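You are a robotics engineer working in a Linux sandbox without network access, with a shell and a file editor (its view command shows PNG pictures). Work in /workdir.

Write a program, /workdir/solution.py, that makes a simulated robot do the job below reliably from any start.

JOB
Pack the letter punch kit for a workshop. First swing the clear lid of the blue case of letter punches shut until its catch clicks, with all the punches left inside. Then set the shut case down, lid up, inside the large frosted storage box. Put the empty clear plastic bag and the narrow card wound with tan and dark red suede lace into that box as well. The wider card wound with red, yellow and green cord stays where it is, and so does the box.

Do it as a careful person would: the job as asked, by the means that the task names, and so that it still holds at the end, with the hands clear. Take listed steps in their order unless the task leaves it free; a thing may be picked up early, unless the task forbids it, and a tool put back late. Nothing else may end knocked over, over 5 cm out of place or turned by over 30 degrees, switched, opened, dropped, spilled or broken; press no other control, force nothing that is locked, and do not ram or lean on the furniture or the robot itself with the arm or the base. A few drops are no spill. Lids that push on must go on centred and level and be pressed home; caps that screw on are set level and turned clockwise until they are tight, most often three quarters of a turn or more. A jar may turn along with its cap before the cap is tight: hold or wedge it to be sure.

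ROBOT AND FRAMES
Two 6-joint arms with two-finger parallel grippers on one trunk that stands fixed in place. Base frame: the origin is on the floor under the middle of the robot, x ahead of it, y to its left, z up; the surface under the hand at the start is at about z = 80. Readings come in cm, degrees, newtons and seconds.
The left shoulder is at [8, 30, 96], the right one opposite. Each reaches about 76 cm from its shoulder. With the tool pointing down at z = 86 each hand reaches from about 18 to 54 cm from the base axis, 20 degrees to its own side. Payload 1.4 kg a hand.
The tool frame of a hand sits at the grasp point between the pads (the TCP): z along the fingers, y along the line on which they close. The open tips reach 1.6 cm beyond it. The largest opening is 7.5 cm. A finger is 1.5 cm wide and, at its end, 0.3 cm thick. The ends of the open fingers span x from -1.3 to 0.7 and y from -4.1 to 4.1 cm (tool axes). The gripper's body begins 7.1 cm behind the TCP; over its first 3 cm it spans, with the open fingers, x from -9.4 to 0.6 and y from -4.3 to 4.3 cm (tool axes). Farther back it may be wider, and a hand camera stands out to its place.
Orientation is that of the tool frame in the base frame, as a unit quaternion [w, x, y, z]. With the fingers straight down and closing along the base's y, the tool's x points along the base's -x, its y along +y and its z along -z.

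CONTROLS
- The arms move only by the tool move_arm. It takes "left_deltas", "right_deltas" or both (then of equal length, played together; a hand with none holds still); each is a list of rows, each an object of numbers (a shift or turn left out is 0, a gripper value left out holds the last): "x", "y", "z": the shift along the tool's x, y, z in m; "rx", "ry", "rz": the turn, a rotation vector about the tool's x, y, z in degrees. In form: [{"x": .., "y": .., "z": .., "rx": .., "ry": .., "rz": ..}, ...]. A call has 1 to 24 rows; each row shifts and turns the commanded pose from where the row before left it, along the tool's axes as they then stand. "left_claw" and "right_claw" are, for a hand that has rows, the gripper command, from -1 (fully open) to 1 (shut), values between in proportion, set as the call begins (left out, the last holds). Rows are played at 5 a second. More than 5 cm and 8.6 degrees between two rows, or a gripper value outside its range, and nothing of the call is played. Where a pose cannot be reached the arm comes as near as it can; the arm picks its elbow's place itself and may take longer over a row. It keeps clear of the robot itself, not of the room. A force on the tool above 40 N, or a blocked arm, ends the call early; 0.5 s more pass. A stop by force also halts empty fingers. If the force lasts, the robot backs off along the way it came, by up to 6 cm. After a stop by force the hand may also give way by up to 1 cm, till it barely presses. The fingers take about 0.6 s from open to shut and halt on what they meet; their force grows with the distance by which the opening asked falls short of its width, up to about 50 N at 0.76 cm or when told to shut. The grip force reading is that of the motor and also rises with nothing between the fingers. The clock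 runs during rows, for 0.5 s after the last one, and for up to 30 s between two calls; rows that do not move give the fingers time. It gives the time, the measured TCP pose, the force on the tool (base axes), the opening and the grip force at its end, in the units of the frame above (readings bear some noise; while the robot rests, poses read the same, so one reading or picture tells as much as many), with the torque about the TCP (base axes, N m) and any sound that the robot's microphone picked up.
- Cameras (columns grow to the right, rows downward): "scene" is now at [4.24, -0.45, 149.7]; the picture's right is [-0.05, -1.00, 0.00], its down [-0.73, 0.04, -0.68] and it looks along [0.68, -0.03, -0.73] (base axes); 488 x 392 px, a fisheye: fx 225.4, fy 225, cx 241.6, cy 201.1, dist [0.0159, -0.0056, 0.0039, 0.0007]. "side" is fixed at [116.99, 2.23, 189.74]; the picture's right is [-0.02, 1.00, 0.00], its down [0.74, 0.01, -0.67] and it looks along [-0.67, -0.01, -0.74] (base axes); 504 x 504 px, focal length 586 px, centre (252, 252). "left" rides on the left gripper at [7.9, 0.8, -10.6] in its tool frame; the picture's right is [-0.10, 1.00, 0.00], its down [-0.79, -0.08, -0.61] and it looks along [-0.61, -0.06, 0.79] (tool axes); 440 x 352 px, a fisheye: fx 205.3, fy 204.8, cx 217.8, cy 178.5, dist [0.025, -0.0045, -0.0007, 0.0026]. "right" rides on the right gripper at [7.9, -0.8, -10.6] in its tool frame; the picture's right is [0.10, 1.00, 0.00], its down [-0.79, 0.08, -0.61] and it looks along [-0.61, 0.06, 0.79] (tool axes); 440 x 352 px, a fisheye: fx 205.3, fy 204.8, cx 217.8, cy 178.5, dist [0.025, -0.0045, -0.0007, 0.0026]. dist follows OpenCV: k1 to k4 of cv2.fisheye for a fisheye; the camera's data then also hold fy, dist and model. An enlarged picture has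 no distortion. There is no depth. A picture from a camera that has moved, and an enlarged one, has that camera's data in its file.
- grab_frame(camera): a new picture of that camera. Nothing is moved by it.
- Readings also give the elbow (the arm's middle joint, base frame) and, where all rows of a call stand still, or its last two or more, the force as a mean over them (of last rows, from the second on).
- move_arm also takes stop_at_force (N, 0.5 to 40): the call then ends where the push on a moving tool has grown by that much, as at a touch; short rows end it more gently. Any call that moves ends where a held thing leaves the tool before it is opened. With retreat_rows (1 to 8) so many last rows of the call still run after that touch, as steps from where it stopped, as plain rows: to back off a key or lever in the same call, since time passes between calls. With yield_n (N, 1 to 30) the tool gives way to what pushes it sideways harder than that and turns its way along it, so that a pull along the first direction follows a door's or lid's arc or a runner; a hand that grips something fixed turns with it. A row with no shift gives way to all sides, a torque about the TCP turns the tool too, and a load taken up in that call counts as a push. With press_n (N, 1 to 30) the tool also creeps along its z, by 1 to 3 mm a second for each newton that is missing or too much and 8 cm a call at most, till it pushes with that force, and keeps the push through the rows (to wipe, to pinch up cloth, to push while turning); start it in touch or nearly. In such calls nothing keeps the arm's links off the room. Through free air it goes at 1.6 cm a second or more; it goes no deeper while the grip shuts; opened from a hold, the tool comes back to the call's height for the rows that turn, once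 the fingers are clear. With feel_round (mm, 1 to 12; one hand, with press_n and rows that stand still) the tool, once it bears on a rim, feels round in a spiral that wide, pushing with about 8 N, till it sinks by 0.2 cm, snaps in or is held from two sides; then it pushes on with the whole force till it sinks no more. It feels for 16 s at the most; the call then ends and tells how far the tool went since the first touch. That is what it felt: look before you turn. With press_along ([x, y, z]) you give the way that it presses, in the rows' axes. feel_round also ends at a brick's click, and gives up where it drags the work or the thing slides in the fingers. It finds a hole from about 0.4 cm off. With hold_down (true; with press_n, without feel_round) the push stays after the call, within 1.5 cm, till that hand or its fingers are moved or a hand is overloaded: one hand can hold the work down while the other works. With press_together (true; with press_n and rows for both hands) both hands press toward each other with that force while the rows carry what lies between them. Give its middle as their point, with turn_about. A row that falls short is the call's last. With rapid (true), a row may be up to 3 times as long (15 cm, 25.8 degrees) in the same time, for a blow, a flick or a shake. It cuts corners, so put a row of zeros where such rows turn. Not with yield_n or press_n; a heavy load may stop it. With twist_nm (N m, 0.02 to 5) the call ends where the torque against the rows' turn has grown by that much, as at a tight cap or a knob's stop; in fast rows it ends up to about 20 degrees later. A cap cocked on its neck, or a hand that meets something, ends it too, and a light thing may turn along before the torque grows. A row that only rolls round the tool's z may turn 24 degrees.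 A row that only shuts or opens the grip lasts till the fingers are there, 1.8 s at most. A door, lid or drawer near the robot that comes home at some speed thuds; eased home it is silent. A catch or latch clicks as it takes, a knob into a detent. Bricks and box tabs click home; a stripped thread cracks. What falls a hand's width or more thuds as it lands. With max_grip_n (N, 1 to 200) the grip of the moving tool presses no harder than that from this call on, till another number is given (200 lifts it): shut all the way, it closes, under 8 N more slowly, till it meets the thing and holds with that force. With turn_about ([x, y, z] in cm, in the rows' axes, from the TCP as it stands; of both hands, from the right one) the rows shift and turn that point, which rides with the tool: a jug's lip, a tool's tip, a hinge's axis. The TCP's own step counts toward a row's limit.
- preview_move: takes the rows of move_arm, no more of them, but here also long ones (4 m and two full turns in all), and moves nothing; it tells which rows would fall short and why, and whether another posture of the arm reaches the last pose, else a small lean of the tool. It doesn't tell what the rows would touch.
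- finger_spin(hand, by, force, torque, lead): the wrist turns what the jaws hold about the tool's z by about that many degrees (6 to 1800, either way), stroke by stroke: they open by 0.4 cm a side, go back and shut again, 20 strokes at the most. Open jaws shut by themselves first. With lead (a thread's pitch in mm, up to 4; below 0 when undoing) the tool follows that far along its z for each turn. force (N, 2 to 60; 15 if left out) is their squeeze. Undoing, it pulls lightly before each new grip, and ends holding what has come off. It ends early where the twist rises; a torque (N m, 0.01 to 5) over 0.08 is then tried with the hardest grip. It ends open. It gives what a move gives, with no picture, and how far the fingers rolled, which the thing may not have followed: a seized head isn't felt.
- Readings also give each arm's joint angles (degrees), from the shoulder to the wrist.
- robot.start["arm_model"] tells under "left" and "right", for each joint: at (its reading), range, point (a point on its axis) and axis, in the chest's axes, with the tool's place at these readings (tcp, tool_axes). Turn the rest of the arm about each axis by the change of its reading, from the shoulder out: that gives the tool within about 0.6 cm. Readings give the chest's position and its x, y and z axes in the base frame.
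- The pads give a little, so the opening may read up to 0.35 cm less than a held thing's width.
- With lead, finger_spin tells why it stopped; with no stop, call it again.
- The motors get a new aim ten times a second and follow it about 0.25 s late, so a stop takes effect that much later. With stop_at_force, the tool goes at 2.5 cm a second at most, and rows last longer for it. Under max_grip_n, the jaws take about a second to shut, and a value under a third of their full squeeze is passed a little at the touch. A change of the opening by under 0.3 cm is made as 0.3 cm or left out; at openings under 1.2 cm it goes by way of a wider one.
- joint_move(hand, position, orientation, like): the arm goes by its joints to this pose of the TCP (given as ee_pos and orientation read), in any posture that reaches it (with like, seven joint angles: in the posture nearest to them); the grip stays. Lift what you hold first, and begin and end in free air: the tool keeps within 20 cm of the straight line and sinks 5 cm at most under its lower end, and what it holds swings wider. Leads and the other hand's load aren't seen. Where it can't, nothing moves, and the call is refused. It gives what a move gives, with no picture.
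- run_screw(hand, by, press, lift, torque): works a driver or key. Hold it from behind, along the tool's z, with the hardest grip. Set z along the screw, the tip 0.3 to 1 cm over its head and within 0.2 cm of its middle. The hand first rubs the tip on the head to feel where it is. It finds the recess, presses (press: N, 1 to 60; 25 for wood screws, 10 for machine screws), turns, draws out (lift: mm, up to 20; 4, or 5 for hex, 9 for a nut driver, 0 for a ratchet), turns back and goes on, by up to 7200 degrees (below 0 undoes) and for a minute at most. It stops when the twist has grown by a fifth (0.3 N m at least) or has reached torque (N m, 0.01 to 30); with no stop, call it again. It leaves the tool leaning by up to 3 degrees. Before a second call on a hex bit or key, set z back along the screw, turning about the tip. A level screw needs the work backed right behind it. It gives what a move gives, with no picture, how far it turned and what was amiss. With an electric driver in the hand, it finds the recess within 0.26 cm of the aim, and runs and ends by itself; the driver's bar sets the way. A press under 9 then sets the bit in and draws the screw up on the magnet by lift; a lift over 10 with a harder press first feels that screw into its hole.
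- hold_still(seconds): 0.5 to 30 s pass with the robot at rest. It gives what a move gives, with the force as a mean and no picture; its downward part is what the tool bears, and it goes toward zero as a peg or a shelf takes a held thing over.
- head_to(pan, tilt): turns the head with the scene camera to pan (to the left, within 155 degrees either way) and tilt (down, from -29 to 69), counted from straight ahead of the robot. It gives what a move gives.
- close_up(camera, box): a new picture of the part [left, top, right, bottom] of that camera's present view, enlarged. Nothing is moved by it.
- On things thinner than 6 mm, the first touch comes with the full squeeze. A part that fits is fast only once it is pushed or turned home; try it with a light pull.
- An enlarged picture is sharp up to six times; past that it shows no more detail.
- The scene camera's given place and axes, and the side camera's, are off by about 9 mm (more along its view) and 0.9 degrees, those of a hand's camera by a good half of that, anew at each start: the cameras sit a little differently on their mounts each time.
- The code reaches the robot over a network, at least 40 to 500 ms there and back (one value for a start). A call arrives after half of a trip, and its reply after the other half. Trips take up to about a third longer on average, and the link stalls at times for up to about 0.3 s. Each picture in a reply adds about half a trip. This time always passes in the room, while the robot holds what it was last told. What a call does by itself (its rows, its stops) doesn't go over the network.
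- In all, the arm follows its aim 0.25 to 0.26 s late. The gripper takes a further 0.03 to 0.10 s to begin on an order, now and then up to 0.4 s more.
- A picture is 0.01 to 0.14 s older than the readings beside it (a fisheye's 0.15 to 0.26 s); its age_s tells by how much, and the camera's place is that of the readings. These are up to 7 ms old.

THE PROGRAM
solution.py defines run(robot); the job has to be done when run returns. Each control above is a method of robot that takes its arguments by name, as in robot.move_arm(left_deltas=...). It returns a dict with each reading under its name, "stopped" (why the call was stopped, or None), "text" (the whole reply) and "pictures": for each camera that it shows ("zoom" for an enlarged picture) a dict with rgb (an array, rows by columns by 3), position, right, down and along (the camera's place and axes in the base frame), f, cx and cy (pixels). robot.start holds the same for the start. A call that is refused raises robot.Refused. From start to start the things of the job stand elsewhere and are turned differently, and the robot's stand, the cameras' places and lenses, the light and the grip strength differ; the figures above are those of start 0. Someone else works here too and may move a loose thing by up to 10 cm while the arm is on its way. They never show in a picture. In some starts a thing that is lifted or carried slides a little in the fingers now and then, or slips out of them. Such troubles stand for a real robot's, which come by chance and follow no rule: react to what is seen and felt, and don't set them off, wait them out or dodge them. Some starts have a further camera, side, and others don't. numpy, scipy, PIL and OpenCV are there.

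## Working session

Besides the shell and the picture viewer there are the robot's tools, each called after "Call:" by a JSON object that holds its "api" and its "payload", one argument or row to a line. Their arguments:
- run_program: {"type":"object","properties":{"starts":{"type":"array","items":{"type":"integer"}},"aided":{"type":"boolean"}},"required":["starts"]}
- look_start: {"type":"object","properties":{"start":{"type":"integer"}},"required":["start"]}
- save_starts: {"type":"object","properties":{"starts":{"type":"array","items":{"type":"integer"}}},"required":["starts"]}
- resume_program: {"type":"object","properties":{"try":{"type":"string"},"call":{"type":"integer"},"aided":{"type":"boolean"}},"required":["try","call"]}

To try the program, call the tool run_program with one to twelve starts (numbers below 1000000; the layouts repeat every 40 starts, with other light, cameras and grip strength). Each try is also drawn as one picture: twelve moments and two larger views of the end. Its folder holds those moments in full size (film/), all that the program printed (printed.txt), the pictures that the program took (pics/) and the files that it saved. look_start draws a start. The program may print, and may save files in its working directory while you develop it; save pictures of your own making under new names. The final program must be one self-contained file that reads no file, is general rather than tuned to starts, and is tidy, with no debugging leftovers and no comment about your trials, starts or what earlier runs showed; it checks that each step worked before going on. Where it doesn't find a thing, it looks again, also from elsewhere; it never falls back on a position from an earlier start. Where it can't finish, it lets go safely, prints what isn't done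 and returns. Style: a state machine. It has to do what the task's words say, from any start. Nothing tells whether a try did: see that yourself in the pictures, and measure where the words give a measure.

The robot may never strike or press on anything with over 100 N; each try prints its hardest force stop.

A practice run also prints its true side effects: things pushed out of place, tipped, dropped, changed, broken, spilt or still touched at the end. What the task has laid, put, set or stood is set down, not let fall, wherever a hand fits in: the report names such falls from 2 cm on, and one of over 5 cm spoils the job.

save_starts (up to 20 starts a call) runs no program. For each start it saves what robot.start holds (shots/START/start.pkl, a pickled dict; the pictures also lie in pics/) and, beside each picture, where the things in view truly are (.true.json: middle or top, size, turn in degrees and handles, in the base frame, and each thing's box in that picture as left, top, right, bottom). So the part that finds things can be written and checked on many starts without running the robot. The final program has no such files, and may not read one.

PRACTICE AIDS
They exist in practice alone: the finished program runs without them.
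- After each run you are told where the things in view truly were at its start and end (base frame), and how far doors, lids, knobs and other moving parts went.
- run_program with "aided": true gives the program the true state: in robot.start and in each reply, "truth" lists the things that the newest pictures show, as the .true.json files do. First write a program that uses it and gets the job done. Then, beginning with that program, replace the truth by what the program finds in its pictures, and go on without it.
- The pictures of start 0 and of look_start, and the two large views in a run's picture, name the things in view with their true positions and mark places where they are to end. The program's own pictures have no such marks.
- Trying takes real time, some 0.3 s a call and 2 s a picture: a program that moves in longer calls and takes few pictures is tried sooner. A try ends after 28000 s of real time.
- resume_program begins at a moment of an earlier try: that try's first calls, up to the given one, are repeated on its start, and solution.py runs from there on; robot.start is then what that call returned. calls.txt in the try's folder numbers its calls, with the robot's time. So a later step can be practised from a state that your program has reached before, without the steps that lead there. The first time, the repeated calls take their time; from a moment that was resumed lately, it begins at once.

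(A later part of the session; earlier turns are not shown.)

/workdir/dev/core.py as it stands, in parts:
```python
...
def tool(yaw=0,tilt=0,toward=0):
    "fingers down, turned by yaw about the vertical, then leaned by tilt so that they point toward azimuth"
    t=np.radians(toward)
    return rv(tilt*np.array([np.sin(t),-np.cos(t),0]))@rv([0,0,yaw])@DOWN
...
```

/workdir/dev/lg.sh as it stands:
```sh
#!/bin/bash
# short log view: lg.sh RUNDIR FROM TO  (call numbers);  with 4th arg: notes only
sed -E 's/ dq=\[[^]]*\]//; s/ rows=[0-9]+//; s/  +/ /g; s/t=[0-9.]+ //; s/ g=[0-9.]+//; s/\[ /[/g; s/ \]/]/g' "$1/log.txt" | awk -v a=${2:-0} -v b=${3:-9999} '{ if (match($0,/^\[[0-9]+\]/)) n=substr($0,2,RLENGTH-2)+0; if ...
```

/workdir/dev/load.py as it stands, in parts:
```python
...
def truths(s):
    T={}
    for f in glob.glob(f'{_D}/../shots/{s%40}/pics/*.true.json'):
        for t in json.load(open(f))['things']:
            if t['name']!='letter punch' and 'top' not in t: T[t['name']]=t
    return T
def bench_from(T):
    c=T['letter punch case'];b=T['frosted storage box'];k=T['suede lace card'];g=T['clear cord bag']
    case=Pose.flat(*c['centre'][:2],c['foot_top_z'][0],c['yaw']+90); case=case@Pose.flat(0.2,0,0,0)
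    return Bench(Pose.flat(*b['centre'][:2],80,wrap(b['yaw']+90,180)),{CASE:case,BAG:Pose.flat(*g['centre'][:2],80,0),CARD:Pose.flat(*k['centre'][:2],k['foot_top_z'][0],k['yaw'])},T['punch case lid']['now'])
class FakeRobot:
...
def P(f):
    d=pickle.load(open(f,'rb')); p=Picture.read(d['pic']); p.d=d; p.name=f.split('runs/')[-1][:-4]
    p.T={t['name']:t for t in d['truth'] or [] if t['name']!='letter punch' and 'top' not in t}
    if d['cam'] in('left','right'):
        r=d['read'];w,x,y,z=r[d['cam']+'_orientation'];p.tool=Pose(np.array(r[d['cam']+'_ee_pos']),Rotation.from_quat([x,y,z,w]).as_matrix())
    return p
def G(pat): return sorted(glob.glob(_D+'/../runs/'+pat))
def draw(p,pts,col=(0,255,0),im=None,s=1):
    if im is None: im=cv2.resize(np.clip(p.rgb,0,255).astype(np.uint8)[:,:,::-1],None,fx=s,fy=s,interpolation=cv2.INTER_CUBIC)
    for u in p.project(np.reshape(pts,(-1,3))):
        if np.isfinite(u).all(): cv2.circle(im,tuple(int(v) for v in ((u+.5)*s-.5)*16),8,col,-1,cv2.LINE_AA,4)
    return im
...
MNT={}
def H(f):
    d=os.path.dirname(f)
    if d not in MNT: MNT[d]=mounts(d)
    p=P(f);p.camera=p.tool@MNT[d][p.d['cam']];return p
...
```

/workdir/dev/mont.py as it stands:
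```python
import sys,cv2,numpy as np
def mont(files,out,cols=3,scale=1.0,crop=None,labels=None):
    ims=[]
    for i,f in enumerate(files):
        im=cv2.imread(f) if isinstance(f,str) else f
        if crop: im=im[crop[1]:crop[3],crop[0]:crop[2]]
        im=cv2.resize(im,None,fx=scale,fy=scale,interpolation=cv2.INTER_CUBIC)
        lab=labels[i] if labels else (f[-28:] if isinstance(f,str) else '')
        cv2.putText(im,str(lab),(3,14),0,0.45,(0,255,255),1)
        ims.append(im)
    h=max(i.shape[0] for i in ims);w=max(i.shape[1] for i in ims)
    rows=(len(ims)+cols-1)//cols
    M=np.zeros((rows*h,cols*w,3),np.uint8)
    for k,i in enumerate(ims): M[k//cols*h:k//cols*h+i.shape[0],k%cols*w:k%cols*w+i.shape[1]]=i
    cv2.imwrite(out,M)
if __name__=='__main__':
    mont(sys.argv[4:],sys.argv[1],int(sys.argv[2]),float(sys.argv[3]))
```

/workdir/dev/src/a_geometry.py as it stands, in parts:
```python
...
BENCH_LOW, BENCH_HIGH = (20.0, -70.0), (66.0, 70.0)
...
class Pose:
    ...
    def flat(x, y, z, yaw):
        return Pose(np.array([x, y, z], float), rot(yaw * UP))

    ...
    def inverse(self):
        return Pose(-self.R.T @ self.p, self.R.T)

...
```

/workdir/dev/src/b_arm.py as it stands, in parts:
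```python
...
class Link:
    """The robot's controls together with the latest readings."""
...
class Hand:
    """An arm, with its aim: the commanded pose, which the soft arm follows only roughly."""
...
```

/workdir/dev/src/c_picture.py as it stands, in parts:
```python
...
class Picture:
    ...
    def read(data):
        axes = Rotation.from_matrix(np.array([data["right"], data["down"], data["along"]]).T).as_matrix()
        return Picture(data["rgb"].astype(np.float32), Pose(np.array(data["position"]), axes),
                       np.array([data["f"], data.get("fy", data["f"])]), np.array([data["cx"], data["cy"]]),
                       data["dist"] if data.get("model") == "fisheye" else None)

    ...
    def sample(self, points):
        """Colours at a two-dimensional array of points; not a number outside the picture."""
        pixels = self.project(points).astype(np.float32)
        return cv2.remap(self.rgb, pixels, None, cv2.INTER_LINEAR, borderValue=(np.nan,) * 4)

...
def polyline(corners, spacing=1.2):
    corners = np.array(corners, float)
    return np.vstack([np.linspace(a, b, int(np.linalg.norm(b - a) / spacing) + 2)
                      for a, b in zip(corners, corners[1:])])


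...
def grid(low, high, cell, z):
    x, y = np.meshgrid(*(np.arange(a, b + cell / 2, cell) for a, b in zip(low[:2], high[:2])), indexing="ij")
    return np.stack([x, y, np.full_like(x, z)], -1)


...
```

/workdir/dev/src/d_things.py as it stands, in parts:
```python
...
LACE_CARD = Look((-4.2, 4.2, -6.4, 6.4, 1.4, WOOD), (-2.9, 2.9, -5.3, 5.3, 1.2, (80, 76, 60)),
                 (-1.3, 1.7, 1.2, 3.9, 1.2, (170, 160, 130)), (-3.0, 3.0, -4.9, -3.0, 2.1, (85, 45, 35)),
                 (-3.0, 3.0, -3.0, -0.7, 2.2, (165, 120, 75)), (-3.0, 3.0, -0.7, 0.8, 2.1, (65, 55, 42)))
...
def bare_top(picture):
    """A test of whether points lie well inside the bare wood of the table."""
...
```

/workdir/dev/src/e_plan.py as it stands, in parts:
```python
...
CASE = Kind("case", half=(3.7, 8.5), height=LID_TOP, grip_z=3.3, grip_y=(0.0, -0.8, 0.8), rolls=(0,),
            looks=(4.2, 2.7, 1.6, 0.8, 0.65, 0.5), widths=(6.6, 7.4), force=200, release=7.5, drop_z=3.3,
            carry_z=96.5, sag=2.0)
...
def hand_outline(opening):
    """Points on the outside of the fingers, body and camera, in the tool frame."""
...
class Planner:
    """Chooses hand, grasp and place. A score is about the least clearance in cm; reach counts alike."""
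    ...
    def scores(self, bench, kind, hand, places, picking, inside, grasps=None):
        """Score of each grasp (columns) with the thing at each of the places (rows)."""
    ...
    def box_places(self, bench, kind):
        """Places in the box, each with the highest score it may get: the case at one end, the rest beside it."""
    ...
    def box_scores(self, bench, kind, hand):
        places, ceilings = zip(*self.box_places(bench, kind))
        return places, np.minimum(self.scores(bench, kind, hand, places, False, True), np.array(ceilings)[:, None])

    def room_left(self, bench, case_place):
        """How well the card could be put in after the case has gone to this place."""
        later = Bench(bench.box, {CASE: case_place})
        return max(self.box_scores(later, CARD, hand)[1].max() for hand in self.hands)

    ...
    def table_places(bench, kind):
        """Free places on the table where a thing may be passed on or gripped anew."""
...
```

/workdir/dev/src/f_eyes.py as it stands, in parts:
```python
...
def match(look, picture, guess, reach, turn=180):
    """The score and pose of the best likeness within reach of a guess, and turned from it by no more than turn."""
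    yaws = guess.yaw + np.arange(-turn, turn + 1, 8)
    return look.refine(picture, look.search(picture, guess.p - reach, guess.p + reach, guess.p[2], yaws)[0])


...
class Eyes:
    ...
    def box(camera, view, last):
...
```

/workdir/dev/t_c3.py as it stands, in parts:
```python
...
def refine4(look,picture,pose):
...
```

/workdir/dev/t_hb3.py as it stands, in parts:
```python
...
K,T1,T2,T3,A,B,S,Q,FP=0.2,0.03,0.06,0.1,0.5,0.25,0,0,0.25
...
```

View /workdir/dev/view/a.png

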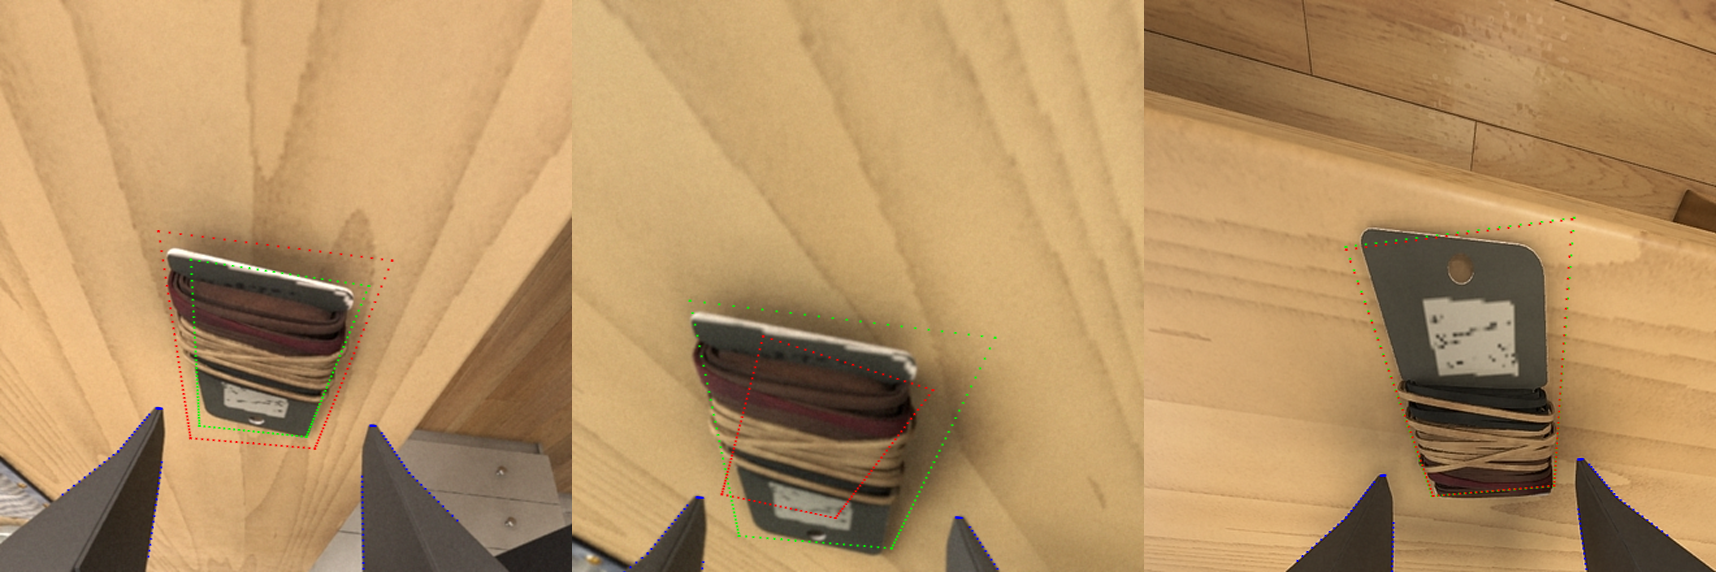

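```bash
cd /workdir/dev; sed -n 218,226p ../runs/013_start3/calls.txt | cut -c1-200; cat > e7.py <<'E'
import pickle
def run(robot):
    out=[]
    for i in range(3):
        a=robot.grab_frame(camera='right')
        r=robot.hold_still(seconds=0.5 if i==0 else 2)
        print(r['right_ee_pos'],r['right_joint angles'])
        out.append((a['pictures']['right'],{k:v for k,v in r.items() if k not in('pictures',)}))
    s=robot.close_up(camera='scene',box=[150,130,270,250])
    pickle.dump((out,s['pictures']['zoom']),open('o.pkl','wb'))
E
cp e7.py ../solution.py
```

```text
218 437.4 s move_arm
219 437.6 s grab_frame
220 438.0 s close_up
221 440.5 s move_arm
222 440.6 s close_up
223 442.7 s move_arm
224 446.8 s move_arm
225 450.9 s move_arm
226 451.1 s grab_frame
```

Call:
{"api": "resume_program", "payload": {
  "try": "013_start3",
  "call": 221
}}

```text
start 3: the program ran to its end; ended at 448 s after 7 calls; force stops 0; side effects: none; picture: runs/014_start3/film.png
truly, at the start (base frame, cm): punch case lid middle [49.1, -15.0, 85.7], turned to 105.0 degrees (shut 0.0, open 105.0); letter punch case middle [42.3, -15.0, 81.4], turned -90.0 degrees; frosted storage box top [37.8, -55.5, 80.3], turned 85.0 degrees; clear cord bag middle [42.5, 4.0, 81.2]; frosted storage box middle [37.8, -55.5, 85.2], turned 85.0 degrees; suede lace card middle [48.9, 23.7, 81.2], turned 69.0 degrees; letter punch middle [40.5, -22.5, 82.6], turned -90.0 degrees; letter punch middle [42.5, -22.5, 82.6], turned -90.0 degrees; letter punch middle [40.5, -21.0, 82.6], turned -90.0 degrees; letter punch middle [42.5, -21.0, 82.6], turned -90.0 degrees; letter punch middle [40.5, -19.5, 82.6], turned -90.0 degrees; letter punch middle [42.5, -19.5, 82.6],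 turned -90.0 degrees; letter punch middle [44.5, -19.5, 82.6], turned -90.0 degrees; letter punch middle [40.5, -18.0, 82.6], turned -90.0 degrees; letter punch middle [42.5, -18.0, 82.6], turned -90.0 degrees; letter punch middle [44.5, -18.0, 82.6], turned -90.0 degrees
truly, at the end (base frame, cm): punch case lid middle [36.8, -61.9, 85.1], turned to -0.0 degrees (shut 0.0, open 105.0); letter punch case middle [37.0, -61.8, 81.8], turned 85.0 degrees; frosted storage box top [37.8, -55.5, 80.3], turned 85.0 degrees; clear cord bag middle [38.2, -46.2, 81.9]; frosted storage box middle [37.8, -55.5, 85.2], turned 85.0 degrees; suede lace card middle [42.6, 12.0, 81.2], turned -43.0 degrees; copper ring middle [62.2, 29.5, 80.7], turned -90.0 degrees; ring dish middle [64.0, 30.0, 80.8], turned -90.0 degrees; gold ring middle [65.6, 28.6, 80.7], turned -90.0 degrees; silver ring middle [64.8, 31.8, 80.7], turned -90.0 degrees; brass bangle middle [75.0, 26.5, 80.8], turned -90.0 degrees; polishing cloth middle [66.8, -14.0, 81.3], its own corners [[73.0, -15.5, 81.1], [71.2, -9.4, 81.5], [59.9, -10.7, 81.1], [62.1, -18.9, 81.1]], 46% lying open; rouge cloth middle [67.4, -13.5, 81.3], its own corners [[73.9, -14.8, 81.3], [72.0, -9.4, 81.3], [61.1, -12.3, 81.4], [62.5, -17.8, 81.3]], 100% lying open; silver display tray middle [64.5, 43.5, 80.4], turned -86.0 degrees; gold chain spool middle [77.4, -5.1, 83.4], turned -90.0 degrees; silver chain spool middle [78.1, -13.2, 82.9], turned -90.0 degrees
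truly, parts that move: punch case lid turns from 0 (shut) to 105 (open) degrees: 105 at the start, -0 to 105 on the way, -0 at the end
[40.97, 14.98, 88.57] [52.9, 66.0, 0.0, 25.3, 63.7, 95.6, 11.5]
[41.08, 15.09, 88.79] [52.9, 66.0, 0.0, 24.8, 63.7, 95.6, 11.5]
[41.08, 15.1, 88.79] [52.9, 66.1, 0.0, 24.8, 63.7, 95.6, 11.5]
```

```bash
cd /workdir/dev; cat > t_c5.py <<'E'
from load import *
out,s=pickle.load(open('../runs/014_start3/o.pkl','rb'))
ims=[cv2.resize(o[0]['rgb'][:,:,::-1],None,fx=1.2,fy=1.2) for o in (out[0],out[2])]
p=Picture.read(s)
r=out[-1][1];w,x,y,z=r['right_orientation'];tool=Pose(np.array(r['right_ee_pos']),Rotation.from_quat([x,y,z,w]).as_matrix())
im=draw(p,tool(hand_outline(7.5)),(0,255,0))
im=draw(p,Pose.flat(42.6,12.0,80,-43)(polyline([(-3.25,-5.55,1.2),(3.25,-5.55,1.2),(3.25,5.55,1.2),(-3.25,5.55,1.2),(-3.25,-5.55,1.2)],0.3)),(0,0,255),im=im)
ims.append(im)
h=max(i.shape[0] for i in ims)
cv2.imwrite('view/a.png',np.hstack([np.pad(i,((0,h-i.shape[0]),(0,0),(0,0))) for i in ims]))
print(tool.R.round(2))
E
python3 t_c5.py
```

```text
[[-0.69 -0.65  0.34]
 [-0.58  0.76  0.28]
 [-0.44 -0.   -0.9 ]]
```

View /workdir/dev/view/a.png

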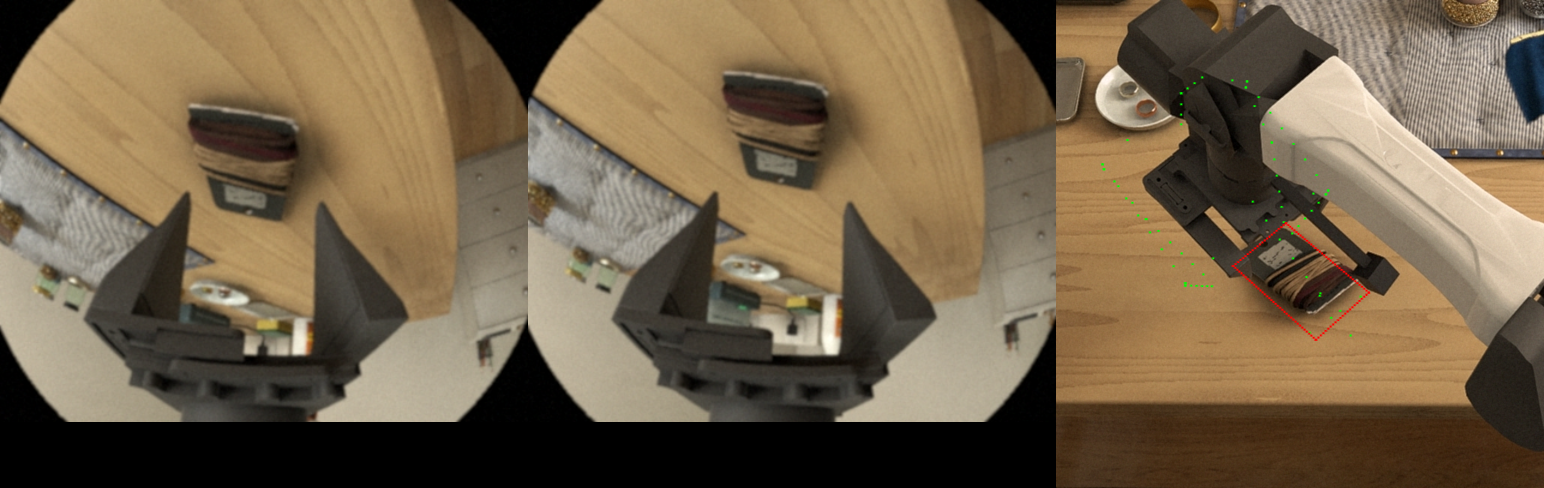

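```bash
cd /workdir/dev; cat > t_c6.py <<'E'
exec(open('t_c3.py').read().split("for d in G")[0])
out,s=pickle.load(open('../runs/014_start3/o.pkl','rb'))
H(G('013_start3/p222_right.pkl')[0]); m=list(MNT.values())[0]['right']
p0=P(G('013_start3/p220_right.pkl')[0]); nominal=p0.tool.inverse()@p0.camera
for o,r in out:
    p=Picture.read(o); tool=p.camera@nominal.inverse(); p.camera=tool@m
    s,q=match(LACE_CARD,p,Pose.flat(42.6,14,80,-43),8,24)
    s4,q4=refine4(LACE_CARD,p,q)
    print(o.get('age_s'),tool.p.round(2),s,q.p.round(1),round(q.yaw),s4,q4.p.round(1))
E
python3 t_c6.py
```

```text
0.206 [41.22 15.35 89.34] 0.34905957276741645 [45.6 20.7 80. ] -43 0.6652530996978814 [41.7 15.4 84.9]
0.208 [40.97 14.99 88.53] 0.4982644417184272 [44.2 17.1 80. ] -56 0.6860984082123067 [42.2 15.6 82.3]
0.215 [41.07 15.13 88.76] 0.673076699219427 [42.8 16.1 80. ] -50 0.6970407397446916 [42.2 15.6 80.8]
```

```bash
cd /workdir/dev; cat t_plan.py; W=200 ./lg.sh ../runs/013_start3 120 220 n | grep -E "plan|APPROACH"
```

```text
from load import *
import sys
rng=np.random.default_rng(int(sys.argv[1]))
def noisy(p,a,b): return p.moved(np.r_[rng.normal(0,a,2),0],rng.normal(0,b)*UP)
for s in map(int,sys.argv[2:]) if sys.argv[2:] else [i for i in range(40) if i!=26]:
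    k=Link(FakeRobot(s));H=[Hand(k,'left'),Hand(k,'right')];B=bench_from(truths(s));cx=B.things[CASE].p[0]
    B.box=noisy(B.box,0.8,0.7);B.things={k:noisy(v,0.8,0.7) for k,v in B.things.items()}
    B.is_bare=lambda P:np.abs(P[...,0]-cx)<12.5
    pl=Planner(H);o=[];t0=time.time()
    for kind in KINDS:
        for i in range(4):
            t=pl.plan(B,kind);sc=NOTES[-1][-1]
            if t is None: o.append(f'{kind.name}:NONE {sc:.1f}');break
            tilt=np.degrees(np.arcsin(-(t.grasp.R[2,0])))
            loc=B.box.inverse()(t.target.p)
            v=''
            if t.into_box:
                w=pl.box_view(t.hand,B.box,t.release_pose());near=min(abs(np.degrees(np.arctan2(-q[0],q[2]))+3) if 0 else np.degrees(np.arctan2(-q[0],q[2])) for q in w.inverse()(B.box([(0,15.2,0),(0,-15.2,0)]))-HAND_CAMERA)
                v=f'v{near:.0f}/{t.hand.arm.margin(w.p,w.R):.0f}'
            o.append(f"{kind.name[:3]}:{t.hand.side[0].upper()}{tilt:.0f}"+(f">{'+' if loc[1]>0 else '-'}{'TOP' if loc[2]>2 else ''}" if t.into_box else f"~({t.target.p[0]:.0f},{t.target.p[1]:.0f},{t.target.yaw:.0f})")+f" {sc:.1f} {v}")
            B.things[kind]=noisy(t.target,0.4 if t.into_box else 1.0,1 if t.into_box else 3)
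            if t.into_box: break
    print(s,'| '.join(o),f'{time.time()-t0:.0f}s',flush=True)
 > plan card -0.17 0.76
== APPROACH card left src [50. 23.8 80.] 72 tgt [43. 12. 80.] -45 table tilt 15
 > plan card 0.56 0.81
== APPROACH card left src [44. 14.2 80.] -43 tgt [43. 12. 80.] -45 table tilt 15
 > plan card 1.00 1.00
== APPROACH card right src [43.6 12.7 80.] -42 tgt [39.7 -43.7 80.3] -11 box tilt 25
```

```bash
cd /workdir/dev
cat > t_plan2.py <<'E'
from load import *
import sys
for s in map(int,sys.argv[1:]):
    k=Link(FakeRobot(s));Hs=[Hand(k,'left'),Hand(k,'right')];B=bench_from(truths(s));cx=B.things[CASE].p[0]
    B.is_bare=lambda P:np.abs(P[...,0]-cx)<12.5
    pl=Planner(Hs)
    print(s,'box',B.box.p[:2],round(B.box.yaw),'case',B.things[CASE].p[:2])
    places,_=zip(*pl.box_places(B,CASE))
    print('  room',np.round([pl.room_left(B,p) for p in places],1))
    tp=pl.table_places(B,CASE); print('  table places',len(tp))
    for h in Hs:
        pick=pl.scores(B,CASE,h,[B.things[CASE]],True,False)
        _,put=pl.box_scores(B,CASE,h)
        print(' ',h.side,'pick %.1f'%pick.max(),'put',put.max(1).round(1),'both',np.minimum(pick,put).max(1).round(1))
        if tp:
            a=pl.scores(B,CASE,h,tp,True,False); b=pl.scores(B,CASE,h,tp,False,False)
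            print('     table pick %.1f put %.1f onward %.1f'%(a.max(),np.minimum(b,pick).max(),np.minimum(a-0.6,put.max(0)).max()))
E
python3 t_plan2.py 14 13
```

```text
14 box [ 39.9 -19.5] 29 case [42.5 10. ]
  room [1.6 1.5 1.5 1.6 1.5 1.5 1.6 1.5 1.5 1.6 1.5 1.5]
  table places 89
  left pick 2.0 put [-0.2 -0.2 -0.2 -0.2 -0.2 -0.2 -0.2 -0.2 -0.2 -0.2 -0.2 -0.2] both [-0.2 -0.2 -0.2 -0.2 -0.2 -0.2 -0.2 -0.2 -0.2 -0.2 -0.2 -0.2]
     table pick 2.0 put 2.0 onward -0.2
  right pick 0.0 put [1.6 0.8 0.8 1.6 0.8 0.8 1.6 0.8 0.8 1.6 0.8 0.8] both [ 0.   0.   0.  -0.2 -0.2 -0.2 -0.2 -0.2 -0.2  0.   0.   0. ]
     table pick 1.9 put 0.0 onward 1.3
13 box [ 37.5 -20. ] 0 case [37.5 10. ]
  room [1.6 1.5 1.5 1.6 1.5 1.5 1.5 1.5 1.5 1.5 1.5 1.5]
  table places 95
  left pick 2.0 put [-0.2 -0.2 -0.2 -0.2 -0.2 -0.2 -0.2 -0.2 -0.2 -0.2 -0.2 -0.2] both [-0.2 -0.2 -0.2 -0.3 -0.4 -0.3 -0.2 -0.2 -0.2 -0.2 -0.4 -0.4]
     table pick 2.0 put 2.0 onward -0.2
  right pick 0.7 put [1.6 0.8 0.8 1.6 0.8 0.8 1.6 0.8 0.8 1.6 0.8 0.8] both [ 0.7  0.7  0.7  0.1 -0.5  0.5  0.5  0.5  0.5  0.7  0.7  0.7]
     table pick 2.0 put 0.7 onward 1.4
```

```bash
cd /workdir/dev; cat > t_bare.py <<'E'
from load import *
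import sys
ims=[]
for f in sys.argv[1:]:
    p=P(f); b=bare_top(p)
    pts=grid(BENCH_LOW,BENCH_HIGH,0.25,80)
    im=np.nan_to_num(p.sample(pts)).clip(0,255).astype(np.uint8)[:,:,::-1].copy()
    m=b(pts.reshape(-1,3)).reshape(pts.shape[:2])
    im[m]=im[m]*0.6+np.array([0,100,0])
    ims.append(im[::-1,::-1])
rows=[np.hstack(ims[i:i+2]) for i in range(0,len(ims),2)]
cv2.imwrite('view/a.png',cv2.resize(np.vstack(rows),None,fx=1.4,fy=1.4))
E
python3 t_bare.py ../runs/013_start14/p028_scene.pkl ../runs/013_start13/p028_scene.pkl ../runs/013_start10/p028_scene.pkl ../runs/013_start3/p028_scene.pkl
```

```text
(no output)
```

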